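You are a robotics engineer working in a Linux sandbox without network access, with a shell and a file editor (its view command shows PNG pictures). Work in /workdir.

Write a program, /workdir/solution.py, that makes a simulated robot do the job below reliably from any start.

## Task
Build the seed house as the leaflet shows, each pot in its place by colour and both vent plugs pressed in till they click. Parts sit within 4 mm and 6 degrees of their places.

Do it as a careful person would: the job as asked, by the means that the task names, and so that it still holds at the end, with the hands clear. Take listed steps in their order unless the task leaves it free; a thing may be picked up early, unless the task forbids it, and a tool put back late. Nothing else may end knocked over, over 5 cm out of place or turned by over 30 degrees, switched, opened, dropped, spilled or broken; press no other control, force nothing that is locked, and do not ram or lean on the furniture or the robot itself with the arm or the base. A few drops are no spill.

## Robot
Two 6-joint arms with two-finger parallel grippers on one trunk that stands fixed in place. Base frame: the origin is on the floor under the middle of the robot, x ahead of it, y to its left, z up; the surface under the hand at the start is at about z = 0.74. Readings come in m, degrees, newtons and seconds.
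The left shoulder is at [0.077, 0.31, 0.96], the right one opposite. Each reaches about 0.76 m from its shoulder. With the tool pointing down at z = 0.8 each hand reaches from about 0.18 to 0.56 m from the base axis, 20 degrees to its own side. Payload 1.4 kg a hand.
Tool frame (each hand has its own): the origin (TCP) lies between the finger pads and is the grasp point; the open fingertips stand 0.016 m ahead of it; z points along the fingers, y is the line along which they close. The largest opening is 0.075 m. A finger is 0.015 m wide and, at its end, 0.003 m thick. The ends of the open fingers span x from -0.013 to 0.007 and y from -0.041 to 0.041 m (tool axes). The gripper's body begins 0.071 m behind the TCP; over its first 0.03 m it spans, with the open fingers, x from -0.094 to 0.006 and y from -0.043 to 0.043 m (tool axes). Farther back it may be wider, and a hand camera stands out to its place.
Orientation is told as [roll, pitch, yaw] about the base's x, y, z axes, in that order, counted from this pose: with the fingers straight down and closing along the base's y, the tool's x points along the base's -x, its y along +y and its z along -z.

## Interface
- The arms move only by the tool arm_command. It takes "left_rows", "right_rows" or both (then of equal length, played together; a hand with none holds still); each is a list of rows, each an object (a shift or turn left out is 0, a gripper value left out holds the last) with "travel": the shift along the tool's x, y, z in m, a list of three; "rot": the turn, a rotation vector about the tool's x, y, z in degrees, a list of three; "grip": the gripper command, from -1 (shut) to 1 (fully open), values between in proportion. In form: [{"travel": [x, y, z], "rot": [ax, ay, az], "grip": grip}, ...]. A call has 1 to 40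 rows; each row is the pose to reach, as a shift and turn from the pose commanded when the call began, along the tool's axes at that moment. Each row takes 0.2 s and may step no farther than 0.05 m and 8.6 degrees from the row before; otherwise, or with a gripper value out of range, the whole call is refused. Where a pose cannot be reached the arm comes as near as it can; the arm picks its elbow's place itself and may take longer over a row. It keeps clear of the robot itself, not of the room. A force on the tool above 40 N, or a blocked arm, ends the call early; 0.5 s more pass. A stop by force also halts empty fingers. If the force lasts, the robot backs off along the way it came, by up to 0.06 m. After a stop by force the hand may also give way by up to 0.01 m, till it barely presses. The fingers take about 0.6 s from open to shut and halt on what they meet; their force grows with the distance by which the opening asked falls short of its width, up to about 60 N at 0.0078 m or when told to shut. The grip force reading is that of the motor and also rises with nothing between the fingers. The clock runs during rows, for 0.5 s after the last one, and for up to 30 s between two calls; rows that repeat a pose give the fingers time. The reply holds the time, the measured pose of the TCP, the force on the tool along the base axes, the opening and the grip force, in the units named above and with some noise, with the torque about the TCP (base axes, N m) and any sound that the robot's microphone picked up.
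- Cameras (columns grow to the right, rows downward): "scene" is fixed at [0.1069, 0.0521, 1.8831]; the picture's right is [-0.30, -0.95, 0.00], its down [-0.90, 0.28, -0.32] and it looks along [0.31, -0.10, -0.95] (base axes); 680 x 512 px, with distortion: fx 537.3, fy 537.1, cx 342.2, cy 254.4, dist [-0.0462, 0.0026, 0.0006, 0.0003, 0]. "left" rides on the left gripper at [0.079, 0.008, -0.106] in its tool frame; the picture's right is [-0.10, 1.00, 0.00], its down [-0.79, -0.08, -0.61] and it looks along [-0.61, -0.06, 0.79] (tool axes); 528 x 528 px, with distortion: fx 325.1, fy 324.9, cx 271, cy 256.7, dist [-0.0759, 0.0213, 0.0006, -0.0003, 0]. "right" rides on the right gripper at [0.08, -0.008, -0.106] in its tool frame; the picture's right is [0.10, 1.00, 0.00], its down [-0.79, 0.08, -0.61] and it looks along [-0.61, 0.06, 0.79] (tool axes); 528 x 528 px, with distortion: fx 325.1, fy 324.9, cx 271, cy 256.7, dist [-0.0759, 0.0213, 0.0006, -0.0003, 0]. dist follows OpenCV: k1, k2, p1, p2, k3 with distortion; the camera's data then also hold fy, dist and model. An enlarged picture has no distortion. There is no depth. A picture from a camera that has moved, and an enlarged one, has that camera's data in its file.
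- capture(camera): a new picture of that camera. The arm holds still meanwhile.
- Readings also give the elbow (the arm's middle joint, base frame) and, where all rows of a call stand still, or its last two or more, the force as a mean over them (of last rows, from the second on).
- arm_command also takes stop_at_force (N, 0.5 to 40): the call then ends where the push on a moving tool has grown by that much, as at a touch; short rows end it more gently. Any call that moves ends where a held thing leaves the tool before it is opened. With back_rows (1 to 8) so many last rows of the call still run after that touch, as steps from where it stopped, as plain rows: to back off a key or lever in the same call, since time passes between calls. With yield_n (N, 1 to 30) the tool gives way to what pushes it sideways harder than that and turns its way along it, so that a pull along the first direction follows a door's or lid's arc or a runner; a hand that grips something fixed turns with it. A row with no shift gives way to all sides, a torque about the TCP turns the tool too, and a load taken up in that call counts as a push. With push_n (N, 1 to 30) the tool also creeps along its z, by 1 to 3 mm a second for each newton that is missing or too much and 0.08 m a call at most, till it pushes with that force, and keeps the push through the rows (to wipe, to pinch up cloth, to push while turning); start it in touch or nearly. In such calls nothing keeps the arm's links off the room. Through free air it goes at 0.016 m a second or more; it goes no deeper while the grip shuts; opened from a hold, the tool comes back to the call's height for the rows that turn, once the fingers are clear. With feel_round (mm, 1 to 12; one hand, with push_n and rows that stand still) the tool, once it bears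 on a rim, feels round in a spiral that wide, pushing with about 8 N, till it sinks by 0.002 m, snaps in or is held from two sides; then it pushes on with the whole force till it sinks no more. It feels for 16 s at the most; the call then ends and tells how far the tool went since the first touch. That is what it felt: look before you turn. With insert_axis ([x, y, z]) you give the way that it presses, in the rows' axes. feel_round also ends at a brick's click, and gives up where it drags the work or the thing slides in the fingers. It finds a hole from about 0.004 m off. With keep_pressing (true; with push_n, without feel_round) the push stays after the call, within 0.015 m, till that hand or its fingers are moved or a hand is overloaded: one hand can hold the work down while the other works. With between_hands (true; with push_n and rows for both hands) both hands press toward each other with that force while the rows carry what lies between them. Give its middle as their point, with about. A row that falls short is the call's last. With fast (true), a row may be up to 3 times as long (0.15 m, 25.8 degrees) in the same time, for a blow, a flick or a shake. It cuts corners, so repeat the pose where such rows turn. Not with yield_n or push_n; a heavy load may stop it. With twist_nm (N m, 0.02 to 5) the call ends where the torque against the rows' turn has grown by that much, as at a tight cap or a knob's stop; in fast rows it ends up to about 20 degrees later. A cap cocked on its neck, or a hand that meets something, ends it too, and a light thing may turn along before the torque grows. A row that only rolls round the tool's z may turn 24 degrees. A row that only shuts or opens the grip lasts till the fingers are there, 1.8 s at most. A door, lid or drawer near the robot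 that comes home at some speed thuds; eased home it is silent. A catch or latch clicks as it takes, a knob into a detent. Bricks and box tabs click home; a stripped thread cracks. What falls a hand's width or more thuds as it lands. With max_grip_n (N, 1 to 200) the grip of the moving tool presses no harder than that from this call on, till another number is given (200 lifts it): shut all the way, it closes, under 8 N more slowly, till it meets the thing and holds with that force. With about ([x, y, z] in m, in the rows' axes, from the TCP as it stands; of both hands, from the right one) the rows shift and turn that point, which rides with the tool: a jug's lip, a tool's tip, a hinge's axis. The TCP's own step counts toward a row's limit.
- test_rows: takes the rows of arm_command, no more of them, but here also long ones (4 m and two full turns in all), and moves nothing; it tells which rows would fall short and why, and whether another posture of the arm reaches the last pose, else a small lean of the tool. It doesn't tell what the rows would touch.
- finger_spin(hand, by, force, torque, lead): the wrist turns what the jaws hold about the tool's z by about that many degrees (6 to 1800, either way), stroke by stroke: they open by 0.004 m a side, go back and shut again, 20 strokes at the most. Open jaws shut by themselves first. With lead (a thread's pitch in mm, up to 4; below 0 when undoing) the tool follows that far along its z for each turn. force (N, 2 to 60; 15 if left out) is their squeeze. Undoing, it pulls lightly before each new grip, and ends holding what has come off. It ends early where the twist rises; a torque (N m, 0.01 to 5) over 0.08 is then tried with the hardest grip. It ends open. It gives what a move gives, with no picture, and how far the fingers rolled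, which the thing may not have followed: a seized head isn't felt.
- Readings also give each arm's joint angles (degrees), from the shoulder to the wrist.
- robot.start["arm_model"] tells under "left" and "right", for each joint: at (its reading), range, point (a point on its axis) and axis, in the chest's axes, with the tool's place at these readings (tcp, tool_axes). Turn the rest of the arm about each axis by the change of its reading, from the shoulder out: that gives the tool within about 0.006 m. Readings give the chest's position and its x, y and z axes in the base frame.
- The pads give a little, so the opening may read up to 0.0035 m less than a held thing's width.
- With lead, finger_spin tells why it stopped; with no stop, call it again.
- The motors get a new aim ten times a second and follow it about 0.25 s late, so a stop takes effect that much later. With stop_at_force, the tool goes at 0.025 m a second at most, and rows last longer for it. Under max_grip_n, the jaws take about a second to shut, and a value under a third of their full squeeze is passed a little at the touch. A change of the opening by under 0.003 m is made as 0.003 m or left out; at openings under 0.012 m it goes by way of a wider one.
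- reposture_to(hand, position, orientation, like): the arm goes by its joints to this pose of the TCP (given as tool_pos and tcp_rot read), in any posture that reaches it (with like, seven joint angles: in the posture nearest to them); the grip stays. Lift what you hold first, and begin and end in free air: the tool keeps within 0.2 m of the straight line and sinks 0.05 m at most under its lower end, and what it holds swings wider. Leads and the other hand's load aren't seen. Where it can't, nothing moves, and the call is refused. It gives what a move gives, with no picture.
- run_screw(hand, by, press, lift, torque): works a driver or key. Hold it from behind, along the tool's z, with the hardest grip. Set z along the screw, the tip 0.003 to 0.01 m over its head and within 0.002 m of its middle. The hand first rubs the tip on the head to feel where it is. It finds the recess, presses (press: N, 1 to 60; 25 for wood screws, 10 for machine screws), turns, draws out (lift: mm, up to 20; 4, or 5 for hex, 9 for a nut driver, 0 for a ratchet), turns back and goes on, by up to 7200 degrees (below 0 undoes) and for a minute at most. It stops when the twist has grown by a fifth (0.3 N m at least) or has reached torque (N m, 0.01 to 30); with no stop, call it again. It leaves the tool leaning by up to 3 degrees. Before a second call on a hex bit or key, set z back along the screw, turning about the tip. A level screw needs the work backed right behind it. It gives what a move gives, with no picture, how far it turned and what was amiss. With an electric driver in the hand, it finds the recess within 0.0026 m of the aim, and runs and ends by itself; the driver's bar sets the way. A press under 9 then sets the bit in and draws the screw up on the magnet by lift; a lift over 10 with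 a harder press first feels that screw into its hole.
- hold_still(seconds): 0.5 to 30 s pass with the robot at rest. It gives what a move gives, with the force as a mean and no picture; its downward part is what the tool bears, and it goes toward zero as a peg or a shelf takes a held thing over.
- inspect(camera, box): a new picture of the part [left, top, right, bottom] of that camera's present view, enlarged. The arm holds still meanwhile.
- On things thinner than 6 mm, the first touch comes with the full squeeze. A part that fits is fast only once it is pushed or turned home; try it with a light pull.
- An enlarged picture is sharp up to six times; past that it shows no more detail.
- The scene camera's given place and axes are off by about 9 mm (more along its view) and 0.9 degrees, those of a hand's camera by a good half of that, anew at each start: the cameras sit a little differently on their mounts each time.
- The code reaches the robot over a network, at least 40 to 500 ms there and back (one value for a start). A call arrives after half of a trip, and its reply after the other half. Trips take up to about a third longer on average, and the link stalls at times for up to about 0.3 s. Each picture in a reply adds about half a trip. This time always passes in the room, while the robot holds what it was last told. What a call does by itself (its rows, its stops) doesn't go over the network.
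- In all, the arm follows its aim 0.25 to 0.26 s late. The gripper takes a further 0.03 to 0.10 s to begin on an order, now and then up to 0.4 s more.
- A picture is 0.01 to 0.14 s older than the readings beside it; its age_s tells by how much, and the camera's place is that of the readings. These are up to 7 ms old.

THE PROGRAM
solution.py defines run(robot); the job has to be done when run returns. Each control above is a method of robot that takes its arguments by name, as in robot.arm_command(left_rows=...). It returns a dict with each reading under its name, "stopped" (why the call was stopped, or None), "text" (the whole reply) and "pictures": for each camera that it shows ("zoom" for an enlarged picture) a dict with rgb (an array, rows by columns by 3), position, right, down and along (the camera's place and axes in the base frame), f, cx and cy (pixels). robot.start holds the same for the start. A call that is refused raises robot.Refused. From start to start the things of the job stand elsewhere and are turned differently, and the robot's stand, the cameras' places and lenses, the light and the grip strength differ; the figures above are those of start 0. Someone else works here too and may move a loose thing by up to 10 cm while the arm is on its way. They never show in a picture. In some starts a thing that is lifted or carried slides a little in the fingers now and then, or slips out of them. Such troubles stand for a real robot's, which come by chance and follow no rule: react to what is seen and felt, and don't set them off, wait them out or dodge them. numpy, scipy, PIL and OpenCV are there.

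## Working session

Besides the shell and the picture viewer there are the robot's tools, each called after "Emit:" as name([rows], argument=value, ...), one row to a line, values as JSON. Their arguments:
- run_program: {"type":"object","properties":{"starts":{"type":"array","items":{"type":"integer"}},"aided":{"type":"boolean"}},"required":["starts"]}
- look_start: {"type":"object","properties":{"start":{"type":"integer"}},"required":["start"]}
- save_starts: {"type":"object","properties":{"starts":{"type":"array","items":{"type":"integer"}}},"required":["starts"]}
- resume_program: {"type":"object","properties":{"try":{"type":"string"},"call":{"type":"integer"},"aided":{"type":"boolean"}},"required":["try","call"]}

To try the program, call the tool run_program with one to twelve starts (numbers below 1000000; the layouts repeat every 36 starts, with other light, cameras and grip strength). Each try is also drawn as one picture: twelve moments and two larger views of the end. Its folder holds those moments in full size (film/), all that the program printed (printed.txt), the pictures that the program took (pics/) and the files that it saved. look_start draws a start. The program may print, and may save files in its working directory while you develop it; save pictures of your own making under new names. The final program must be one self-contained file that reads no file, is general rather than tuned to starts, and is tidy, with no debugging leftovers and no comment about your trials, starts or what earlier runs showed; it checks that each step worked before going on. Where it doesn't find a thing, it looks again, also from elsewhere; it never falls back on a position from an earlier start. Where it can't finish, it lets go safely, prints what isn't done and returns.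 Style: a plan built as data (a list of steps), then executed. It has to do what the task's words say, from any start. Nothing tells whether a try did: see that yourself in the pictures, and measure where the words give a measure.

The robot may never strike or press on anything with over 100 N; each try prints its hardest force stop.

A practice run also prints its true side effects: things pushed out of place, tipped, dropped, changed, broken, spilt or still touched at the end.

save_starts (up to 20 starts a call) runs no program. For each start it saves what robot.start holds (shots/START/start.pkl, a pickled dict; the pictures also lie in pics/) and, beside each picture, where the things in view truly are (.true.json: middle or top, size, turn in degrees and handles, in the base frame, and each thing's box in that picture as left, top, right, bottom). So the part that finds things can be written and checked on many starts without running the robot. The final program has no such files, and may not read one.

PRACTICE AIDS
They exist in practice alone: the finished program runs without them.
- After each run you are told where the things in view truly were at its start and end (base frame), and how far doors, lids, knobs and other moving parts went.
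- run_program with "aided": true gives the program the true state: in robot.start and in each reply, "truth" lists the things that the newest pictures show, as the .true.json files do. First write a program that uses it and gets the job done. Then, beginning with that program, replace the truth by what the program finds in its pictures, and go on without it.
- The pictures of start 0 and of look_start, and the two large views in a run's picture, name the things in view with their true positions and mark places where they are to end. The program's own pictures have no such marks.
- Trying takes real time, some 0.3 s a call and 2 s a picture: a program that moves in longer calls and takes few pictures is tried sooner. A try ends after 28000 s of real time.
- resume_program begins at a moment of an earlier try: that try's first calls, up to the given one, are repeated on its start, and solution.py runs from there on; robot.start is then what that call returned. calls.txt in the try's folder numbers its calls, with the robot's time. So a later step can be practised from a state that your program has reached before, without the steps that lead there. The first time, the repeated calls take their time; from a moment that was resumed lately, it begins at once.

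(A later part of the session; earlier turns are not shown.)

```bash
cd /workdir; cat src/h_*.py; cat src/i_*.py
```

```text
# ---------------------------------------------------------------- taking and placing

BACK_OFF = 0.045
LIFT = 0.04
FROM_AFAR = spread(0.006, 0.001, 0.5, 3)
IN_FINGERS = spread(0.002, 0.002, 1.5, 1.5)
PANES = (LONG_PANE, SHORT_PANE)
SHOULDER = np.eye(6)[1]


def raised(pose, height):
    return shift(z=height) @ pose


def backed(tool, distance=BACK_OFF):
    return tool @ shift(z=-distance)


def close_up(thing):
    """Points around which a picture is to be enlarged; only a plug is small enough to need it."""
    return [apply(thing.pose, box_edges((0.04, 0.04, 0.025), 0.04)[:, :3])] * (thing.kind is PLUG)


def see(world, thing, pictures, doubt=ON_TABLE):
    """Measures a thing anew and tells how far it is from where it was believed to be."""
    fit = world.measure(thing, pictures, doubt)
    if fit.agreement < GOOD_FIT:
        raise thing.missing()
    believed, thing.pose = thing.pose, fit.pose
    return stride(believed, fit.pose)[0]


def see_load(world, arm, pictures):
    """Measures, with the hand's own camera, how the load lies in the fingers."""
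    thing = arm.load
    for doubt in (IN_FINGERS, 16 * IN_FINGERS):
        doubt = doubt * np.outer(*[[1, 1, 1, 1, 1, not thing.kind.round]] * 2)
        fit = fit_pose(pictures, thing.kind.shape, thing.pose, doubt, world.blinds([thing]))
        if fit.agreement >= GOOD_FIT:
            thing.pose, arm.in_hand = fit.pose, inverse(arm.tool) @ fit.pose
            return


def close_on(world, arm, thing, grip):
    """Comes to the thing, looks at it from near by and shuts the fingers on it."""
    kind, colour = thing.kind, thing.colour
    world.park(world.other(arm))
    for _ in range(3):
        world.travel(arm, arm.joints_for(backed(thing.pose @ grip)), kind.opening)
        pictures = world.look(arm, close_up(thing))
        if see(world, thing, pictures, FROM_AFAR) < 0.006:
            break
    if kind is POT:
        thing.hue = hue(pictures[0], thing.pose)
        name_colours(world)
        if thing.colour != colour:
            raise Trouble(f'the pot is {thing.colour}, not {colour}')
    tool = thing.pose @ grip
    arm.follow([arm.line(arm.tool, backed(tool, 0.03)), arm.line(backed(tool, 0.03), tool)], 0.05)
    arm.set_fingers(0)
    arm.load, arm.in_hand, arm.taken_from = thing, inverse(arm.tool) @ thing.pose, thing.pose
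    arm.in_hand[1, 3] = inverse(grip)[1, 3]
    if not arm.holds():
        raise Trouble(f'the fingers have missed the {thing}')


def take(world, arm, thing, grip):
    close_on(world, arm, thing, grip)
    arm.slide_to(raised(arm.tool, LIFT))
    thing.pose = arm.tool @ arm.in_hand
    if thing.kind not in PANES:
        see_load(world, arm, world.look(arm, close_up(thing)))


def let_go(arm):
    thing = arm.load
    thing.pose = arm.tool @ arm.in_hand
    arm.load = None
    arm.set_fingers(thing.kind.opening)
    arm.slide_to(backed(arm.tool))


def set_down(world, arm, spot):
    """Stands the load on the table and sees that it stands."""
    thing = arm.load
    world.travel(arm, arm.joints_for(raised(spot, 0.02) @ inverse(arm.in_hand)))
    see_load(world, arm, world.look(arm, close_up(thing)))
    arm.slide_to(raised(spot, -0.001) @ inverse(arm.in_hand), 0.04)
    let_go(arm)
    thing.pose = standing(*thing.pose[:2, 3], heading(thing.pose))
    see(world, thing, world.look(arm, close_up(thing)))


def slide_base(world, arm, grip, path):
    """Pinches the base between two holes and skims it over the table along a path of poses."""
    base = world.base
    close_on(world, arm, base, grip)
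    tools = raised(path, 0.012) @ grip
    arm.follow([arm.line(arm.tool, tools[0]), arm.joints_for(tools),
                arm.line(tools[-1], path[-1] @ grip)], 0.05, rest=2)
    let_go(arm)
    see(world, base, world.look(arm), FROM_AFAR)
    world.move_house(base.pose)


def shoulder_turn(arm, joints, height):
    """How far the shoulder alone has to turn to bring the load to this height."""
    levels = (arm.tool_at(np.array([joints, joints + SHOULDER])) @ arm.in_hand)[:, 2, 3]
    return (height - levels[0]) / (levels[1] - levels[0])


def miss(arm, joints, mouth):
    """By how many times its play the load would miss the mouth if the shoulder lowered it."""
    joints = joints + SHOULDER * shoulder_turn(arm, joints, mouth[2, 3])
    off = inverse(mouth) @ arm.tool_at(joints) @ arm.in_hand
    return np.r_[off[:2, 3], heading(off)] / arm.load.kind.play


def line_up(arm, mouth):
    """Trims single joints, while friction holds the others, till the load hovers over the mouth."""
    extra = np.zeros(6)
    for count in range(16):
        left = miss(arm, arm.joints, mouth)
        effects = 100 * (np.array([miss(arm, arm.joints + nudge, mouth)
                                   for nudge in 0.01 * np.eye(6)]) - left)
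        level = abs((arm.tool @ arm.in_hand)[2, 3] - mouth[2, 3] - 0.007) < 0.002
        if level and norm(left) < 0.8 + count / 20:
            return
        step = np.zeros(6)
        for _ in range(2):
            if norm(left) > 0.6:
                steps = -(effects @ left) / (norm(effects) ** 2 + 0.5)
                joint = 2 + np.argmin(norm(left + steps[:, None] * effects)[2:])
                step[joint], left = step[joint] + steps[joint], left + steps[joint] * effects[joint]
        step = np.clip(step, -2, 2)
        step[1] = shoulder_turn(arm, arm.joints + step, mouth[2, 3] + 0.007)
        step[1] *= abs(step[1]) > 0.25
        before = arm.read
        arm.send([before + step + np.sign(step) * (0.8 * FRICTION_LAG + extra)] * 2)
        extra += 0.6 * np.clip(np.sign(step) * (before + step - arm.read), -0.3, 0.3)


def hover(arm, mouth):
    """Brings the load to where the shoulder alone would lower it into the mouth."""
    joints = arm.joints_for(mouth @ inverse(arm.in_hand))
    joints += SHOULDER * shoulder_turn(arm, joints, mouth[2, 3] + 0.011)
    arm.follow([np.linspace(arm.joints, joints, 5)], 0.04)
    line_up(arm, mouth)


def dip(arm, height):
    """Lowers the load by the shoulder, leaning a little against the elbow's wish to follow."""
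    angle = shoulder_turn(arm, arm.joints, height) + FRICTION_LAG[1]
    arm.send([arm.read + [0, angle, -0.25, 0, 0, 0]] * 2)


def station(world, eye, seat, points, but, liking):
    """Places the free hand where it sees the points and leaves the other room for its work."""
    arm = world.other(eye)
    tools = raised(seat, np.linspace(0, arm.load.kind.depth + 0.03, 3)) @ inverse(arm.in_hand)
    tools = np.concatenate([tools, [backed(tools[0])]])
    world.go_to_see(eye, points, [arm.load, *but], liking, their_path=arm.joints_for(tools))


def see_from_outside(world, arm, pictures, doubt):
    """Measures the load in the other hand's pictures, which the base ties to the room."""
    world.register(pictures, ON_TABLE)
    for spreading in (doubt, 9 * FIRST_SIGHT):
        fit = world.measure(arm.load, pictures, spreading)
        if fit.agreement >= GOOD_FIT:
            arm.load.pose, arm.in_hand = fit.pose, inverse(arm.tool) @ fit.pose
            return
    raise Trouble(f'the {arm.load} is not to be seen')


def watch_pane(world, arm, seat):
    """The other hand's view of a pane and of the two loose posts whose grooves take it."""
    pane, eye = arm.load, world.other(arm)
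    ends = np.outer([-0.5, 0.5], [pane.kind.blocks[0].size[0], 0, 0])
    tops = apply(raised(seat, pane.kind.depth), ends)
    posts = [min(world.all(POST), key=lambda post: post.distance(top)) for top in tops]
    station(world, eye, seat, np.vstack([tops + [0, 0, z] for z in (-0.1, 0, 0, 0.08)]), posts,
            lambda _, towards: -8 * np.abs(np.abs(towards @ seat[:3, 1]) - 0.3))

    def observe(doubt):
        pictures = world.look(eye, tops[:, None])
        see_from_outside(world, arm, pictures, doubt)
        fits = [world.measure(post, [pictures[0], zoom], spread(0.0004, 0.0002, 1.2, 1))
                for post, zoom in zip(posts, pictures[1:])]
        heads = np.array([apply(inverse(seat) @ fit.pose, [0, 0, POST_SIZE[2]]) for fit in fits])
        along, across, height = (apply(inverse(seat) @ pane.pose, ends) - heads).T
        inside = (np.abs(along).max() < 0.0092 and np.ptp(along) < 0.017
                  and np.abs(across).max() < 0.0014 and height.max() < -0.003)
        yaw = np.degrees(np.arctan2(*(heads[1] - heads[0])[1::-1]))
        return seat @ standing(*heads.mean(0)[:2], yaw, pane.kind.depth), inside
    return eye, observe


def watch_roof(world, arm, seat):
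    """The other hand's view of the roof over the house."""
    roof, eye, mouth = arm.load, world.other(arm), raised(seat, ROOF.depth)
    corners = rectangle(*ROOF_SIZE[:2])
    points = np.vstack([apply(mouth, corners),
                        apply(world.base.pose, rectangle(*BASE_SIZE[:2], z=BASE_SIZE[2]))])
    station(world, eye, seat, points, [world.base],
            lambda _, towards: -6 * np.abs(towards[:, 2] + 0.6))

    def observe(doubt):
        see_from_outside(world, arm, world.look(eye, [points]), doubt)
        return mouth, apply(inverse(mouth) @ roof.pose, corners)[:, 2].max() < -0.003
    return eye, observe


def host_of(world, kind):
    """What a part of this kind is set into."""
    return world.all(ROOF)[0] if kind is PLUG else world.base


def host_seen(world, kind, pictures):
    """What carries poses on the host, as it is believed to be, to where the pictures show them."""
    host = host_of(world, kind)
    fit = world.measure(host, pictures, ON_TABLE)
    if fit.agreement < GOOD_FIT:
        raise world.base.missing()
    return fit.pose @ inverse(host.pose)


def watch_own(world, arm, seat):
    """The hand's own view of a small load and of the hole for it."""
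    thing = arm.load

    def observe(_):
        thing.pose = arm.tool @ arm.in_hand
        pictures = world.look(arm, close_up(thing))
        see_load(world, arm, pictures)
        mouth = host_seen(world, thing.kind, pictures) @ raised(seat, thing.kind.depth)
        return mouth, (inverse(mouth) @ thing.pose)[2, 3] < -0.0025
    return arm, observe


FIRST_SIGHT, NEXT_SIGHT = spread(0.004, 0.003, 1.5, 1.5), spread(0.001, 0.001, 0.5, 0.5)


def probe(arm, observe):
    """Lines the load up and dips it till it is seen to be in; gives the pose of the mouth."""
    mouth, _ = observe(FIRST_SIGHT)
    hovering, trims = False, 0
    for _ in range(24):
        if not hovering:
            hover(arm, mouth)
            hovering, trims = True, 0
        elif norm(miss(arm, arm.joints, mouth)) > 1.3 + 0.3 * trims:
            line_up(arm, mouth)
            trims += 1
        else:
            dip(arm, mouth[2, 3] - 0.0065)
            hovering = False
        mouth, inside = observe(NEXT_SIGHT)
        if inside:
            return mouth
    arm.slide_to(raised(arm.tool, 0.025))
    raise Trouble(f'the {arm.load} does not go in')


def seen_offset(world, eye, thing, seat):
    """How a part lies relative to its seat, as this hand sees it."""
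    thing.pose = seat
    pictures = world.look(eye, close_up(thing))
    seat = host_seen(world, thing.kind, pictures) @ seat
    doubt = spread(0.001, 0.004, 1.5, 1.5) * np.outer(*[[1, 1, 1, 1, 1, not thing.kind.round]] * 2)
    fit = fit_pose(pictures, thing.kind.shape, seat, doubt, world.blinds([thing]))
    return inverse(seat) @ fit.pose if fit.agreement >= GOOD_FIT else None


def insert(world, arm, seat):
    """Sets the load into its seat, lets go and sees that it sits there."""
    thing, kind = arm.load, arm.load.kind
    world.park(world.other(arm))
    world.travel(arm, arm.joints_for(raised(seat, kind.depth + 0.02) @ inverse(arm.in_hand)))
    watch = watch_pane if kind in PANES else watch_roof if kind is ROOF else watch_own
    eye, observe = watch(world, arm, seat)
    mouth = probe(arm, observe)
    arm.slide_to(mouth @ shift(z=-kind.depth - 0.001) @ inverse(arm.in_hand), 0.04)
    let_go(arm)
    thing.built_in = True
    seen_offset(world, eye, thing, seat)


def press(world, arm, plug, tool):
    """Pushes on a plug's knob with shut fingers, harder and harder, till it clicks."""
    world.park(world.other(arm))
    world.travel(arm, arm.joints_for(raised(tool, 0.02)), PLUG.opening)
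    seat = plug.pose
    see(world, plug, world.look(arm, close_up(plug)))
    tool, plug.pose = shift(*(plug.pose - seat)[:3, 3]) @ tool, seat
    arm.set_fingers(0)
    arm.slide_to(tool, 0.03)
    aim, touching = arm.aim, arm.tool
    for depth in np.arange(0.005, 0.071, 0.005):
        arm.send([aim + arm.joints_for(raised(touching, -depth)) - arm.joints_for(touching)] * 2)
        plug.clicked = 'snap' in arm.reply.get('heard', '')
        if plug.clicked or stride(touching, arm.tool)[0] > 0.008:
            break
    arm.send([aim] * 2)
    arm.slide_to(raised(arm.tool, 0.03))
    if not plug.clicked:
        raise Trouble('the plug has not clicked')


# ---------------------------------------------------------------- choosing hands, grips and places

def risk(spare, scale):
    """A cost that is 1 where nothing is to spare, fades with more, and bars less."""
    return np.where(spare < 0, np.inf, np.exp(-np.maximum(spare, 0) / scale))


def joint_risk(arm, joints):
    spare = np.minimum(joints - arm.errors[:6] - JOINT_LOW, JOINT_HIGH - joints + arm.errors[:6])
    return risk(spare.min(0) - 3, 4).sum(-1) + 0.03 * norm(joints[0, ..., 4:] / [60, 90]) ** 2


def reach(arm, kind, poses, grips, inserting):
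    """Joint angles on the way to and from a part in these poses and their risk, by turn and grip."""
    tools = kind.alike(poses[..., None, :, :])[..., None, :, :] @ grips
    lift = kind.depth + 0.02 if inserting else LIFT
    joints = arm.joints_for(np.array([tools, backed(tools), raised(tools, lift)]))
    cost = joint_risk(arm, joints)
    if inserting:  # a nearly stretched arm is too clumsy for it
        cost += risk(joints[2, ..., 2] - (42 if kind in PANES else 28), 4)
    return joints, cost


def access(world, arm, thing, pose, grips, inserting=False):
    """The risk, by turn and grip, of having the hand at a thing that is in this pose."""
    joints, cost = reach(arm, thing.kind, pose, grips, inserting)
    usable = np.isfinite(cost)
    at, before, above = joints[:, usable]
    gaps = [world.gaps(arm, station, thing.kind.opening, but=[thing])
            for station in (at, (at + before) / 2, before, above)]
    cost[usable] += risk(np.min(gaps, 0) - 0.0015, 0.003).sum(0)
    return cost


def awkwardness(grips):
    return 0.15 * (tilt(grips @ DOWN) / 45) ** 2 + 2 * norm(grips[:, :2, 3]) + 0.4 * np.abs(grips[:, 0, 1])


def rough_risks(world, kind, poses, inserting):
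    """By arm, pose and grip, the risk to the joints alone at the best turn."""
    return np.array([np.concatenate([reach(arm, kind, chunk, kind.grips, inserting)[1].min(-2)
                                     for chunk in np.array_split(poses, len(poses) // 50 + 1)])
                     for arm in world.arms.values()])


def rough_transfers(kind, taking, placing):
    """The least risk, over arms and grips, from each place of taking to each of placing."""
    return np.array([(start[:, None] + placing + awkwardness(kind.grips)).min((0, 2))
                     for start in taking.swapaxes(0, 1)])


def cheapest_matching(costs):
    """The least sum over all ways to give each column a row of its own."""
    rows, columns = costs.shape[:2]
    return np.min([sum(costs[row, column] for column, row in enumerate(chosen))
                   for chosen in itertools.permutations(range(rows), columns)], 0)


@dataclass
class Transfer:
    cost: float
    arm: Arm
    thing: Thing
    grip: np.ndarray
    goal: np.ndarray


def transfers(world, things, goals, inserting):
    """The best way to take each thing to each goal, as rows of things."""
    kind, options = things[0].kind, []
    for arm in world.arms.values():
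        taking = [access(world, arm, thing, thing.pose, kind.grips) for thing in things]
        placing = [access(world, arm, things[0], goal, kind.grips, inserting).min(0) for goal in goals]
        options.append([])
        for (thing, start), (goal, end) in itertools.product(zip(things, taking), zip(goals, placing)):
            costs = start + end + awkwardness(kind.grips)
            turned, grip = np.unravel_index(np.argmin(costs), costs.shape)
            options[-1].append(Transfer(costs.min(), arm, thing, kind.alike(np.eye(4))[turned]
                                        @ kind.grips[grip], goal))
    best = [min(both, key=lambda option: option.cost) for both in zip(*options)]
    return np.array(best).reshape(len(things), len(goals))


def best_turn(world, arm, goal, inserting):
    """Of the poses in which the load would look as in the goal, the one the arm does best."""
    costs = access(world, arm, arm.load, goal, inverse(arm.in_hand)[None], inserting)[:, 0]
    return costs.min(), arm.load.kind.alike(goal)[np.argmin(costs)]


def free_spots(world, thing, keep_off=()):
    """Poses on the bare table, well away from other things and from these poses of the base."""
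    (near, right), (far, left) = world.table
    points = lattice(np.arange(near + 0.02, far - 0.02, 0.025),
                     np.arange(right + 0.02, left - 0.02, 0.025), [TABLE + 0.02])
    others = world.resting([thing]) + [Thing(BASE, pose) for pose in keep_off]
    room = np.min([other.distance(points) for other in others], 0) - max(thing.kind.blocks[0].size[:2]) / 2
    return standing(*points[room > 0.025, :2].T), risk(room[room > 0.025] - 0.025, 0.015)


def detour(world, thing, seat, keep_off=()):
    """The best transfer to a spot on the table from which the thing can be taken to the seat."""
    kind = thing.kind
    spots, costs = free_spots(world, thing, keep_off)
    there = rough_risks(world, kind, spots, False)
    costs += rough_transfers(kind, rough_risks(world, kind, thing.pose[None], False), there)[0]
    placing = np.array([access(world, arm, thing, seat, kind.grips, True).min(0, keepdims=True)
                        for arm in world.arms.values()])
    onward = rough_transfers(kind, there, placing)[:, 0]
    order = np.argsort(costs + onward)[:8]
    options = transfers(world, [thing], spots[order], False)[0] if len(order) else []
    for option, index in zip(options, order):
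        option.cost += onward[index]
    return min(options, key=lambda option: option.cost, default=Transfer(np.inf, *[None] * 4))


def next_transfer(world, things, seats):
    """Which thing to take to which seat first, so that the others can follow."""
    kind = things[0].kind
    options = transfers(world, things, seats, True)
    later = rough_transfers(kind, rough_risks(world, kind, np.array([t.pose for t in things]), False),
                            rough_risks(world, kind, np.array(seats), True))
    for (row, column), option in np.ndenumerate(options):
        rest = cheapest_matching(np.delete(np.delete(np.minimum(later, 5), row, 0), column, 1))
        option.rank = option.cost + rest - 0.5 * norm(option.goal[:3, 3] - option.arm.root)
    return min(options.flat, key=lambda option: option.rank)


def base_paths(start, goal):
    """Paths of poses to the goal, turning either way, early or late, straight or in a bow."""
    share = np.linspace(0, 1, 10)
    paces = [share, share ** 3, 1 - (1 - share) ** 3]
    (x, y), (ahead, aside) = start[:2, 3], (goal - start)[:2, 3]
    turning = (heading(goal) - heading(start)) % 180
    return np.array([standing(x + ahead * x_pace, y + aside * y_pace + bow * np.sin(np.pi * share),
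                              heading(start) + angle * yaw_pace)
                     for bow in (0, 0.03, 0.06) for angle in (turning, turning - 180) if abs(angle) < 125
                     for x_pace, y_pace, yaw_pace in itertools.product(paces, repeat=3)])


def in_the_way(world, paths):
    """For each small loose thing, which of the base's paths come too near it."""
    return {thing: BASE.blocks[0].distance(apply(inverse(paths), thing.pose[:3, 3])).min(-1) < 0.036
            for thing in world.things if thing.kind.round and not thing.built_in}


def site_costs(world, sites, jobs):
    """For each pose of the base, the risk of taking the parts of these jobs to their seats."""
    total = np.zeros(len(sites))
    for kind, places in jobs:
        live = np.flatnonzero(np.isfinite(total))
        taking = rough_risks(world, kind, np.array([thing.pose for thing in world.all(kind)]), False)
        costs = [rough_transfers(kind, taking, rough_risks(world, kind, sites[live] @ place, True))
                 for place in places]
        total[live] += cheapest_matching(np.stack(costs, 1))
    return total


def base_gaps(things, poses, height=0.02):
    """By thing and pose of the base, the distance from the thing to the base's rim."""
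    rim = apply(poses, frame_points(*BASE_SIZE[:2], height, 0.02))
    return np.array([thing.distance(rim).min(-1) for thing in things])


def choose_slide(world, goal, fixed):
    """The cost and the arm, grip and path of the best way to slide the base to this pose."""
    paths = base_paths(world.base.pose, goal)
    gaps = base_gaps(fixed, paths)
    wanted = np.minimum(gaps[..., :1] + 0.002 * np.arange(paths.shape[1]) - 0.002, 0.012)
    paths = paths[(gaps > wanted).all((0, 2))]
    costs = 0.2 * sum(in_the_way(world, paths).values()) + sum(
        stride(paths[:, :-1], paths[:, 1:])[0].T) + np.ptp(np.unwrap(heading(paths), period=360), 1) / 500
    grips = (BASE.alike(np.eye(4))[:, None] @ BASE.grips).reshape(-1, 4, 4)
    loose = [thing for thing in world.things if thing not in fixed]
    best = np.inf, None
    for index, arm in itertools.product(np.argsort(costs)[:4], world.arms.values()):
        tools = paths[index][:, None] @ grips
        joints = arm.joints_for(np.concatenate([tools, backed(tools[[0, -1]])]))
        risks = costs[index] + 0.5 * (joint_risk(arm, joints) + awkwardness(grips))
        for grip in np.argsort(risks)[:6]:
            if risks[grip] < best[0] and world.gaps(arm, joints[:, grip], BASE.opening, but=loose).min() > 0.01:
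                best = risks[grip], (arm, grips[grip], paths[index])
    return best


def choose_site(world, jobs):
    """How the base had best be slid: an arm, its grip and a path, or None to leave it."""
    fixed = [thing for thing in world.resting([world.base]) if not thing.kind.round]
    sites = standing(*lattice(np.arange(0.26, 0.53, 0.015), np.arange(-0.16, 0.23, 0.02),
                              np.arange(0, 180, 10)).T)
    sites = np.concatenate([[world.base.pose], sites])
    edge = world.table[0][0]
    overhang = np.maximum(edge - apply(sites, rectangle(*BASE_SIZE[:2]))[..., 0].min(1), 0)
    usable = (overhang < 0.55 * (sites[:, 0, 3] - edge)) & (base_gaps(fixed, sites).min(0) > 0.012)
    usable[0] = True
    sites, overhang = sites[usable], overhang[usable]
    crowding = np.exp(-base_gaps(fixed, sites, 0.09) / 0.015).T @ [
        0.3 if thing.kind in MARKS else 3 for thing in fixed]
    costs = site_costs(world, sites, jobs) + 40 * overhang + crowding
    best = costs[0], None
    for index in np.argsort(costs)[:150]:
        if costs[index] + 0.5 < best[0]:
            cost, slide = choose_slide(world, sites[index], fixed)
            best = min(best, (costs[index] + 0.4 + cost, slide), key=lambda option: option[0])
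    return best[1]
```

```bash
cd /workdir; cat src/g_*.py; grep -v " fit \|STATE" runs/033_start7/trace.txt | cut -c1-170 | awk '/posts/{f=1} f' | head -90
```

```text
# ---------------------------------------------------------------- finding the things

def zone(name, size):
    """A space to keep out of, which hides nothing."""
    return Kind(name, Shape(np.zeros((0, 6)), []), [Block(size)])


def lattice(xs, ys, zs):
    return np.array(list(itertools.product(xs, ys, zs)), float)


def frame_points(length, width, z, step):
    return outline(rectangle(length, width, z=z), step)[:, :3]


def ring(radius, z):
    return circle(radius, z=z, count=12)[:, :3]


def pane_marks(kind):
    end, top = kind.blocks[0].size[0] / 2, PANE_HEIGHT - 0.002
    return ('green', lattice(np.linspace(0.008 - end, end - 0.008, 8), [0], [top]),
            np.vstack([lattice([-end - 0.014, end + 0.014], [0], [top]),
                       lattice([0], [-0.018, 0.018], [top])]))


UNSEEN = zone('unseen', (0.8, 1.8, 0.16))
FAR_SIDE = zone('far side', (0.4, 1.8, 0.3))
RACK, HOLDER = fixture('rack', (0.11, 0.17, 0.024)), fixture('holder', (0.2, 0.05, 0.026))
LEAFLET = Kind('leaflet', Shape(outline(rectangle(0.297, 0.42), 0.01),
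                                [box((0.295, 0.418, 0.001), z=-0.001)]),
               [Block((0.297, 0.42, 0.15), -0.15)])
# For each kind a tint, points that show it and points around that do not.
MARKS = {
    BASE: ('green', lattice(np.linspace(-0.113, 0.113, 6), np.linspace(-0.083, 0.083, 4), [0.028]),
           frame_points(0.29, 0.23, 0.028, 0.06)),
    ROOF: ('green', np.vstack([frame_points(0.222, 0.155, 0.012, 0.04),
                               lattice([-0.04, 0, 0.04], [0], [0.012])]),
           np.vstack([frame_points(0.27, 0.21, 0.012, 0.06),
                      lattice(np.linspace(-0.08, 0.08, 5), [-0.045, 0.045], [0.012])])),
    POT: ('green', ring(0.007, 0.046), ring(0.024, 0.046)),
    PLUG: ('red', ring(0.009, 0.012), ring(0.03, 0.012)),
    POST: ('white', np.vstack([lattice([-0.005, 0.005], [-0.005, 0.005], [0.124]), [(0, 0, 0.07)]]),
           lattice([0], [-0.026, 0.026], [0.124])),
    LONG_PANE: pane_marks(LONG_PANE), SHORT_PANE: pane_marks(SHORT_PANE),
    LEAFLET: ('white', frame_points(0.277, 0.4, 0, 0.07), frame_points(0.33, 0.45, 0, 0.07))}


@dataclass(eq=False)
class Group:
    """Parts that stand on the table together."""
    parts: list       # of kinds and their poses
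    yaws: range       # to try
    agreement: float  # of its edges with a picture, from which on it counts as seen
    count: int = 1

    def missing(self, world):
        return self.count - len(world.all(self.parts[0][0]))


GROUPS = {group.parts[0][0]: group for group in [
    Group([(BASE, shift())], range(0, 180, 4), 0.55),
    Group([(LEAFLET, shift(z=0.129) @ turn('y', -60))], range(-40, 41, 3), 0.55),
    Group([(ROOF, shift())], range(0, 180, 4), 0.55),
    Group([(RACK, shift())] + [(kind, shift(0, 0.036 * i - 0.054, 0.006)) for i, kind in enumerate(
        [LONG_PANE, LONG_PANE, SHORT_PANE, SHORT_PANE])], range(0, 360, 3), 0.55),
    Group([(HOLDER, shift())] + [(POST, shift(0.052 * i - 0.078, 0, 0.006)) for i in range(4)],
          range(0, 180, 3), 0.55),
    Group([(POT, shift())], range(1), 0.6, 6),
    Group([(PLUG, shift())], range(1), 0.5, 2)]}
HUES = {'orange': 23, 'yellow': 46, 'blue': -140}
SURVEY_SPOTS = {'left': [(0.3, 0.25), (0.6, 0.2), (0.6, 0.48), (0.35, 0.52)],
                'right': [(0.3, 0), (0.58, -0.05), (0.42, -0.2), (0.48, -0.4), (0.28, -0.36)]}
AROUND = [(0, 0), (-0.06, 0.08), (0.06, -0.08), (-0.06, -0.08), (0.06, 0.08)]
CELL, RIM = 0.004, 68
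CELLS = np.stack(np.meshgrid(np.arange(0.14 - RIM * CELL, 0.86 + RIM * CELL, CELL),
                             np.arange(-0.6 - RIM * CELL, 0.74 + RIM * CELL, CELL),
                             [TABLE], indexing='ij'), -1)[:, :, 0]


def top_view(pictures, tint, height):
    """How much the pictures speak for this tint at a height over each cell of the table."""
    view = np.zeros(CELLS.shape[:2], np.float32)
    for picture in pictures:
        towards = CELLS + [0, 0, height] - picture.pose[:3, 3]
        weight = np.clip(2 * towards[..., 2] ** 2 / (towards ** 2).sum(-1) - 0.5, 0, 1)
        pixels = picture.project(CELLS[weight > 0] + [0, 0, height])
        if len(pixels):
            columns, rows = np.clip(np.round(pixels), 0, picture.size - 1).astype(int).T
            view[weight > 0] += weight[weight > 0] * picture.tint(tint)[rows, columns]
    return view


def candidates(pictures, group):
    """Poses on the table at which the tints fit a group, the best first."""
    points, keys, weights = zip(*[
        (point, (MARKS[kind][0], round(point[2], 3)), sign / len(marks) / len(group.parts))
        for kind, place in group.parts if kind in MARKS
        for sign, marks in zip((1, -1), MARKS[kind][1:]) for point in apply(place, marks)])
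    views = {key: top_view(pictures, *key) for key in set(keys)}
    rows, columns = np.array(CELLS.shape[:2]) - 2 * RIM
    best, best_yaw = np.zeros((2, rows, columns), np.float32)
    for yaw in group.yaws:
        cells = np.round(apply(turn('z', yaw), points)[:, :2] / CELL).astype(int) + RIM
        score = sum(weight * views[key][i:i + rows, j:j + columns]
                    for key, weight, (i, j) in zip(keys, weights, np.clip(cells, 0, 2 * RIM)))
        score = cv2.GaussianBlur(score, (0, 0), 0.8)
        best, best_yaw = np.maximum(best, score), np.where(score > best, yaw, best_yaw)
    peaks = np.argwhere((best > 0.2) & (best == cv2.dilate(best, np.ones((9, 9)))))
    return [standing(*CELLS[i + RIM, j + RIM, :2], best_yaw[i, j])
            for i, j in sorted(peaks, key=lambda peak: -best[tuple(peak)])]


def best_views(world, pictures, thing):
    """Fits of a thing in the three pictures that show most of it from nearest by."""
    points, blinds = apply(thing.pose, thing.kind.shape.edges[:, :3]), world.blinds([thing])

    def shown(picture):
        eye = picture.pose[:3, 3]
        share = np.mean(picture.covers(picture.project(points))
                        & ~hidden(eye, points, picture.blinds + blinds))
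        return (share > 0.45) * share ** 2 / norm(eye - thing.pose[:3, 3])

    for picture in sorted(filter(shown, pictures), key=shown, reverse=True)[:3]:
        yield picture, world.measure(thing, [picture], spread(0.004, 0.001, 0.3, 2))


def sightings(world, pictures, group):
    """Poses at which the pictures show a group where nothing is known to be."""
    kind, misses = group.parts[0][0], 0
    if not kind.round:
        kind = Kind('group', joined([(part.shape, place) for part, place in group.parts
                                     if part in MARKS]), [])
    for guess in candidates(pictures, group)[:60]:
        known = [thing for thing in world.resting() if len(thing.kind.shape.edges)]
        if misses > 24 or any(thing.distance(guess[:3, 3] + [0, 0, 0.01]) < 0.015 for thing in known):
            continue
        for _, fit in best_views(world, pictures, Thing(kind, guess)):
            if fit.agreement > group.agreement:
                yield standing(*fit.pose[:2, 3], heading(fit.pose))
                break
            misses += 1


def detect(world, pictures, group):
    """Adds to the world what the pictures show of a group; tells whether that is all of it."""
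    for pose in itertools.islice(sightings(world, pictures, group), group.missing(world)):
        world.things += [Thing(kind, pose @ place) for kind, place in group.parts]
    return not group.missing(world)


def hue(picture, pose):
    """The hue in degrees of a pot's rim and wall."""
    wall = [(0.0211, 0.0462), (0.0222, 0.043), (0.0222, 0.039), (0.0202, 0.028), (0.019, 0.02)]
    points = apply(pose, np.vstack([circle(radius, z=z)[:, :3] for radius, z in wall]))
    points = points[~hidden(picture.pose[:3, 3], points, placed(POT.shape.solids, pose))]
    red, green, blue = np.median(sample(picture.rgb, picture.project(points)[None])[0], 0)
    return np.degrees(np.arctan2(np.sqrt(3) * (green - blue), 2 * red - green - blue))


def name_colours(world):
    """Gives each colour to the two pots whose hues fit it best."""
    pots, names = world.all(POT), 2 * list(HUES)
    misfit = [[-np.cos(np.radians(pot.hue - HUES[name])) for name in names] for pot in pots]
    for index, name in zip(*linear_sum_assignment(misfit)):
        pots[index].colour = names[name]


def look_at(world, arm, x, y):
    """A picture of the table around a spot, from well above."""
    def liking(joints, towards):
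        return 25 * (arm.tool_at(joints) @ arm.mount)[:, 2, 3] - 4 * towards[:, 2]

    world.park(world.other(arm))
    world.go_to_see(arm, apply(standing(x, y), rectangle(0.16, 0.16)), liking=liking,
                    near=0.27, far=0.6)
    return world.look(arm)[0]


def looks_at(world, arm, spots):
    """Pictures of those spots that the hand can get to see."""
    for x, y in spots:
        with contextlib.suppress(Trouble):
            yield look_at(world, arm, x, y)


def wake(world, arm):
    """Learns how the camera sits on the hand, trying other backgrounds if need be."""
    arm.reset_aim()
    for _ in range(6):
        if arm.find_fingers(arm.look()):
            return
        world.travel(arm, arm.joints - [6 * SIDE[arm.side], 0, 0, 5, 0, 0])
    raise Trouble(f'the {arm.side} camera does not show the fingers')


def find_base(world):
    for arm in reversed(world.arms.values()):
        for picture in looks_at(world, arm, np.add((0.42, 0.03), AROUND)):
            if detect(world, [picture], GROUPS[BASE]):
                world.base = world.all(BASE)[0]
                return
    raise Trouble('the base is not to be found')


def get_to_know(world, arm):
    """Learns the arm's errors by looking at the base from where they are least known."""
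    base = world.base
    world.park(world.other(arm))
    for _ in range(12):
        points = apply(base.pose, rectangle(0.22, 0.16, z=BASE_SIZE[2]))
        world.go_to_see(arm, points, [base], near=0.2, far=0.42,
                        liking=lambda joints, towards: arm.ignorance(joints) - 3 * towards[:, 2])
        pictures = world.look(arm)
        fit = world.measure(base, pictures, spread(0.008, 0.002, 0.3, 2))
        if fit.agreement > 0.6:
            arm.sight(pictures[0], fit)
            base.pose = calibrate([arm for arm in world.arms.values() if arm.sightings], fit.pose)
        if len(arm.sightings) >= 6:
            return
    raise Trouble(f'the {arm.side} hand does not get to see the base')


def table_extent(world, pictures):
    """Two corners of what is surely table: as far as things stand and, in front, as wood shows."""
    points = np.vstack([apply(thing.pose, thing.kind.balls()[:, :3])[:, :2] for thing in world.things
                        if thing.kind in GROUPS and thing.kind is not LEAFLET])
    low, high = points.min(0), points.max(0)
    wood = top_view(pictures, 'wood', 0)[:, np.abs(CELLS[0, :, 1]) < 0.22]
    votes = (wood > 0).sum(1) - 2 * (wood < 0).sum(1) - 5
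    rows = np.flatnonzero(np.abs(CELLS[:, 0, 0] - low[0] + 0.05) < 0.052)[::-1]
    low[0] = CELLS[rows[np.argmax(np.cumsum(votes[rows]))], 0, 0]
    return low, high


def find_parts(world):
    """Looks the table over, from other places each time, till all things are found."""
    pictures = []
    for offset in AROUND[:4]:
        for side, spots in SURVEY_SPOTS.items():
            pictures += looks_at(world, world.arms[side], np.add(spots, offset))
        if all([detect(world, pictures, group) for group in GROUPS.values()]):
            break
    missing = [kind.name for kind, group in GROUPS.items() if group.missing(world)]
    if missing:
        raise Trouble('not found: ' + ', '.join(missing))
    for pot in world.all(POT):
        picture, fit = max(best_views(world, pictures, pot), key=lambda view: view[1].agreement)
        pot.hue = hue(picture, fit.pose)
    name_colours(world)
    world.table = table_extent(world, pictures)


def read_label(world):
    """Turns the base's frame so that the side with the bright label is that of its -y."""
    base = world.base
    face = lattice(np.linspace(-0.11, 0.11, 45), [-BASE_SIZE[1] / 2 - 0.001], [0.009, 0.014, 0.019])
    views = [(arm, pose) for arm in world.arms.values() for pose in BASE.alike(base.pose)]
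    views.sort(key=lambda view: unit(view[0].root - view[1][:3, 3]) @ view[1][:3, 1])
    for arm, pose in 2 * views:
        with contextlib.suppress(Trouble):
            world.park(world.other(arm))
            world.go_to_see(arm, apply(pose, np.vstack([face[::7], face[::7] + [0, 0.1, 0.02]])), [base],
                            lambda _, towards, inward=pose[:3, 1]: 8 * np.minimum(towards @ inward, 0.7))
            picture = world.look(arm)[0]
            world.register([picture], ON_TABLE)
            points, eye = apply(pose, face), picture.pose[:3, 3]
            shown = ~hidden(eye, points, picture.blinds + world.blinds([base]))
            red = sample(picture.rgb, picture.project(points)[None])[0, :, 0] + 15.0
            middle, ends = shown & (np.abs(face[:, 0]) < 0.04), shown & (np.abs(face[:, 0]) > 0.06)
            if min(middle.sum(), ends.sum()) > 15 and unit(pose[:3, 3] - eye) @ pose[:3, 1] > 0.3:
                contrast = np.percentile(red[middle], 70) / np.percentile(red[ends], 70)
                if abs(contrast - 2) > 0.4:
                    base.pose = pose @ turn('z', 180 * (contrast < 2))
                    return
    raise Trouble("the base's label is not to be seen")


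def survey(world):
    """Calibrates the arms and finds all things, keeping well above the table till then."""
    unknown = [Thing(UNSEEN, standing(0.55, 0.1)), Thing(FAR_SIDE, standing(0.78, 0.1))]
    world.things += unknown
    for arm in world.arms.values():
        wake(world, arm)
    find_base(world)
    for arm in reversed(world.arms.values()):
        get_to_know(world, arm)
    find_parts(world)
    world.things = [thing for thing in world.things if thing not in unknown]
    read_label(world)


def find_again(world, thing):
    """Looks for a thing that was moved or has slipped, around where it was last known."""
    kind, last = thing.kind, thing.pose
    movers = [other for other in world.things if other is thing or other.built_in and kind is BASE]
    parts = [(other.kind, inverse(last) @ other.pose) for other in movers]
    group = Group(parts, range(1) if kind.round else range(0, 360, 4), 0.5)
    arms = sorted(world.arms.values(),
                  key=lambda arm: norm(arm.root - last[:3, 3]) + 0.3 * (arm.load is not None))
    pictures = []
    for arm in arms:
        for picture in looks_at(world, arm, last[:2, 3] + AROUND):
            pictures.append(picture)
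            world.things = [other for other in world.things if other not in movers]
            pose = next(sightings(world, pictures, group), None)
            world.things += movers
            if pose is not None:
                pose = min(kind.alike(pose), key=lambda turned: stride(last, turned)[1])
                for other, (_, place) in zip(movers, parts):
                    other.pose = pose @ place
                thing.lost = False
                return
    raise Trouble(f'the {thing} is not to be found')
 179 STEP stand the posts in their sockets cpu 40
 179 TAKE post right cost 0.16 lean 40 [ 0.34 -0.45] -> [0.51 0.04 0.75]
 181   TROUBLE the post is not where it was
 191   FOUND post [0.208, -0.417, 0.74] 0.0
 191 TAKE post right cost 0.15 lean 40 [ 0.29 -0.47] -> [0.51 0.04 0.75]
 195   closed 0.0195 off [-0.  -1.8  3.8 -0.6 -0.4 -0.1]
 199    obs [-0.5  0.4 19.2 -1.3  0.   0.9] new [-0.1 -1.2 -1.1] miss [-5.1  4.7  0.6] 
 203    obs [ 1.4 -2.   8.1 -0.7 -0.6  0. ] new [-0.1 -0.1 -0. ] miss [-0.6 -0.1  0. ] 
 204    dip [-3.7, -3.1, 1.6]
 205    obs [-0.4 -0.8 -1.4 -0.1  0.2 -0.4] new [-0.1 -0.2  0.1] miss [-0.1 -1.1 -0.3] 
 223    obs [-1.4 -0.1  4.6 -0.6 -0.2  0.1] new [-0.4  0.3 -0. ] miss [-2.6  1.   0.1] 
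 238    obs [ 0.5 -1.6  7.2 -1.2 -1.3  0.1] new [-0.1 -0.1 -0.1] miss [-1.3  0.   0.1] 
 239    dip [-5.7, -6.2, 0.6]
 240    obs [-1.  -0.6 -0.6 -0.7 -0.6  0.1] new [-0.1  0.   0. ] miss [-0.8 -0.7  0.1] 
 242    obs [ 1.6 -2.1  7.7 -0.5 -0.6 -0.2] new [-0.  0. -0.] miss [-0.3 -0.4 -0.1] 
 243    dip [-1.4, -0.3, 1.5]
 244    obs [-0.4  0.4 -2.9  0.5  0.2  0.1] new [0.  0.2 0.6] miss [ 0.4 -0.3  0.1] IN
 245   let go [5.5, 5.0, 4.2] [ 0.   1.1  0.8 -1.  -0.4  0.2]
 248   SEATED post [-0.3  0.4  2.6 -0.8 -0.   0.1]
 248 TAKE post right cost 0.03 lean 15 [ 0.44 -0.42] -> [0.37 0.05 0.75]
 252   closed 0.0195 off [ 1.6  0.   2.1 -0.1 -0.4 -0.1]
 256    obs [-4.   3.  15.3  0.6  0.5 -0.4] new [ 0.  -0.1  0. ] miss [-9.1  6.7 -0.2] 
 259    obs [ 1.3 -1.2  6.6 -0.4 -0.8  0.7] new [-0.  -0.   0.1] miss [-0.9  0.5  0.5] 
 260    dip [-6.8, -8.0, -1.5]
 261    obs [-1.1 -0.  -5.6  0.4  0.3 -0. ] new [ 0.4 -0.   0.5] miss [ 0.8 -1.5 -0. ] IN
 262   let go [4.5, 6.2, 6.4] [ 0.3  0.7  1.9 -2.  -0.6  0.5]
 265   SEATED post [-0.2 -0.3  2.5 -0.1 -1.4 -0. ]
 265 TAKE post right cost 0.02 lean 10 [ 0.39 -0.44] -> [ 0.5  -0.17  0.75]
 269   closed 0.0192 off [ 2.   0.   2.5 -0.5 -0.4 -0.3]
 273    obs [-3.8 -1.2 16.9 -0.4  1.8 -0.8] new [-0.4 -0.   0.8] miss [-10.4  -3.6  -0.5] 
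 277    obs [ 2.6  0.2  6.4  0.1 -0.8  0.3] new [-0.   0.1  0.2] miss [ 0.  -0.8  0.2] 
 278    dip [-4.3, -2.1, -0.3]
 279    obs [ 1.3 -1.1 -6.1 -0.2 -0.7  0.3] new [ 1.   0.1 -1. ] miss [ 3.8 -0.1  0.2] IN
 280   let go [-3.9, -1.5, 1.7] [-0.1  1.1  0.3 -0.1  0.5  0.5]
 283   SEATED post [-0.2  0.2  0.4 -0.1 -0.6  0.3]
 283 TAKE post right cost 0.01 lean 0 [ 0.21 -0.42] -> [ 0.35 -0.16  0.75]
 285   TROUBLE the post is not where it was
 310   TROUBLE the post is not to be found
 324   FOUND post [0.205, -0.447, 0.74] 0.0
 324 TAKE post right cost 0.01 lean 0 [ 0.2  -0.45] -> [ 0.35 -0.16  0.75]
 326   TROUBLE the post is not where it was
 351   TROUBLE the post is not to be found
 356   FOUND post [0.231, -0.546, 0.74] 0.0
 356 TAKE post right cost 0.01 lean 0 [ 0.23 -0.55] -> [ 0.35 -0.16  0.75]
 358   TROUBLE the post is not where it was
 383   TROUBLE the post is not to be found
 406   FOUND post [0.214, -0.203, 0.74] 0.0
 406 TAKE post right cost 0.01 lean 0 [ 0.21 -0.2 ] -> [ 0.35 -0.16  0.75]
 410   TROUBLE the post is not where it was
 411 END cpu 222
```

```bash
cd /workdir; cat dev/show.py; cat dev/lib.py; grep -v "STATE" runs/033_start7/trace.txt | cut -c1-170 | awk '/posts/{f=1} f' | head -14; ls runs/033_start7; grep -n "fit " runs/033_start7/trace.txt | grep -i "?" | head
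```

```text
exec(open('/workdir/dev/lib.py').read())
def loadfits(run):
    f=open(run+'/fits.pkl','rb');out=[]
    while True:
        try: out.append(pickle.load(f))
        except EOFError: return out
def pics_of(e):
    ps=[]
    for d in e['pics']:
        p=Picture.__new__(Picture);p.__dict__.update(d);p.rgb=cv2.imdecode(d['rgb'],1);p.maps={};ps.append(p)
    return ps
KN={v.name:v for v in list(globals().values()) if isinstance(v,Kind)}
def shape_of(e): return Shape(**e['shape']) if e['shape'] else KN[e['kind']].shape
if __name__=='__main__':
    F=loadfits(sys.argv[1]);ims=[]
    for a in sys.argv[2:]:
        crop=a.endswith('c');raw=a.endswith('r');i=int(a.rstrip('cr'));e=F[i];sh=shape_of(e)
        for p in pics_of(e):
            p.blinds=p.blinds+e['blinds']
            im=draw(p,[] if raw else [(sh,e['guess'],(0,160,255)),(sh,e['fit'],(255,0,255))],2)
            if crop:
                u=p.project(apply(e['fit'],sh.edges[:,:3]))*2;c=(u.min(0)+u.max(0))/2;h=int(min(np.ptp(u,axis=0).max()*.8+30,528));im=cv2.getRectSubPix(im,(2*h,2*h),tuple(np.clip(c,h,1056-h)))
            im=cv2.resize(im,(528,528),interpolation=cv2.INTER_AREA);cv2.putText(im,f"{i} {e['kind']} {e['agreement']:.2f}",(5,20),0,.6,(255,255,0),2);ims.append(im)
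    save(ims,'a',3)
import glob,pickle,time,json,sys,os
for _f in sorted(glob.glob('/workdir/src/[a-y]_*.py')): exec(compile(open(_f).read(),_f,'exec'))
np.set_printoptions(precision=3,suppress=True,linewidth=170)
def draw(pic,items,s=2,im=None):
    if im is None: im=cv2.resize(pic.rgb,None,fx=s,fy=s,interpolation=cv2.INTER_CUBIC)
    for shape,pose,col in items:
        e=visible_edges(pic,shape,pose,())
        if len(e)==0: continue
        for u,v in pic.project(apply(pose,e[:,:3])): cv2.circle(im,(int(((u+.5)*s-.5)*16),int(((v+.5)*s-.5)*16)),14,col,-1,cv2.LINE_AA,4)
    return im
def save(ims,name='a',cols=3,size=None):
    if size: ims=[cv2.resize(i,size,interpolation=cv2.INTER_AREA) for i in ims]
    h=max(i.shape[0] for i in ims);w=max(i.shape[1] for i in ims)
    ims=[np.pad(i,((0,h-i.shape[0]),(0,w-i.shape[1]),(0,0))) for i in ims];cols=min(cols,len(ims))
    while len(ims)%cols: ims.append(ims[0]*0)
    cv2.imwrite(f'/workdir/pics/{name}.png',np.vstack([np.hstack(ims[i:i+cols]) for i in range(0,len(ims),cols)])[...,::-1])
def loadlog(path):
    L=pickle.load(open(path+'/log.pkl','rb'))
    for e in L:
        if 'pic' in e:
            p=Picture.__new__(Picture);p.__dict__.update(e['pic']);e['pic']=p
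    return L
 179 STEP stand the posts in their sockets cpu 40
 179 TAKE post right cost 0.16 lean 40 [ 0.34 -0.45] -> [0.51 0.04 0.75]
 181       fit post 0.36 73 [-5.8  0.4 -0.9  0.  -0.1 -0.4] #117
 181   TROUBLE the post is not where it was
 185       fit ? 0.09 139 [ 1.3  3.7  0.1  0.  -0.  -0.5] #118
 185       fit ? 0.27 230 [ 7.7 21.9 -1.4  0.2  0.  -0.1] #119
 185       fit ? 0.26 153 [ 2.8  2.8 -0.1  0.  -0.  -0.1] #120
 185       fit ? 0.08 144 [ 3.   5.7  0.2  0.1 -0.   0.3] #121
 185       fit ? 0.19 262 [ -9.9 -10.4   2.5  -0.2   0.2   0.3] #122
 185       fit ? 0.26 169 [-3.6  8.5 -0.2  0.   0.   0.7] #123
 185       fit ? 0.18 223 [ 7.9 11.9  0.9  0.   0.  -0.6] #124
 185       fit ? 0.22 195 [ 2.5 -0.6  0.2  0.  -0.1 -0. ] #125
 185       fit ? 0.21 194 [ 2.6  7.  -0.2  0.1 -0.  -0.1] #126
 185       fit ? 0.24 187 [ 6.7  7.4 -0.   0.  -0.  -0. ] #127
calls.txt
film
film.png
fits.pkl
pics
printed.txt
s116.pkl
s138.pkl
s158.pkl
s179.pkl
s191.pkl
s248.pkl
s265.pkl
s283.pkl
s324.pkl
s356.pkl
s406.pkl
s410.pkl
s55.pkl
s76.pkl
s96.pkl
solution.py
trace.txt
2:   2       fit ? 0.87 122 [ 0.4 -1.5 -3.6 -0.1 -0.1  0.1] #0
3:   4       fit ? 0.84 122 [-4.7 -4.8  4.7  0.4 -0.1 -0. ] #1
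4:   7       fit ? 0.97 370 [ 0.9  1.7 18.7 -2.5 -1.4  2.1] #2
17:  52       fit ? 0.68 95 [ 1.2  0.2  2.3  0.2 -0.1  1. ] #15
18:  52       fit ? 0.76 307 [-2.4  5.4  0.4  0.  -0.1 -2.4] #16
19:  52       fit ? 0.6 1114 [ 1.9  1.4 -1.4 -0.1 -0.   0.3] #17
20:  52       fit ? 0.77 950 [-2.4 -7.3 -1.7 -0.   0.   2.3] #18
188: 185       fit ? 0.09 139 [ 1.3  3.7  0.1  0.  -0.  -0.5] #118
189: 185       fit ? 0.27 230 [ 7.7 21.9 -1.4  0.2  0.  -0.1] #119
190: 185       fit ? 0.26 153 [ 2.8  2.8 -0.1  0.  -0.  -0.1] #120
```

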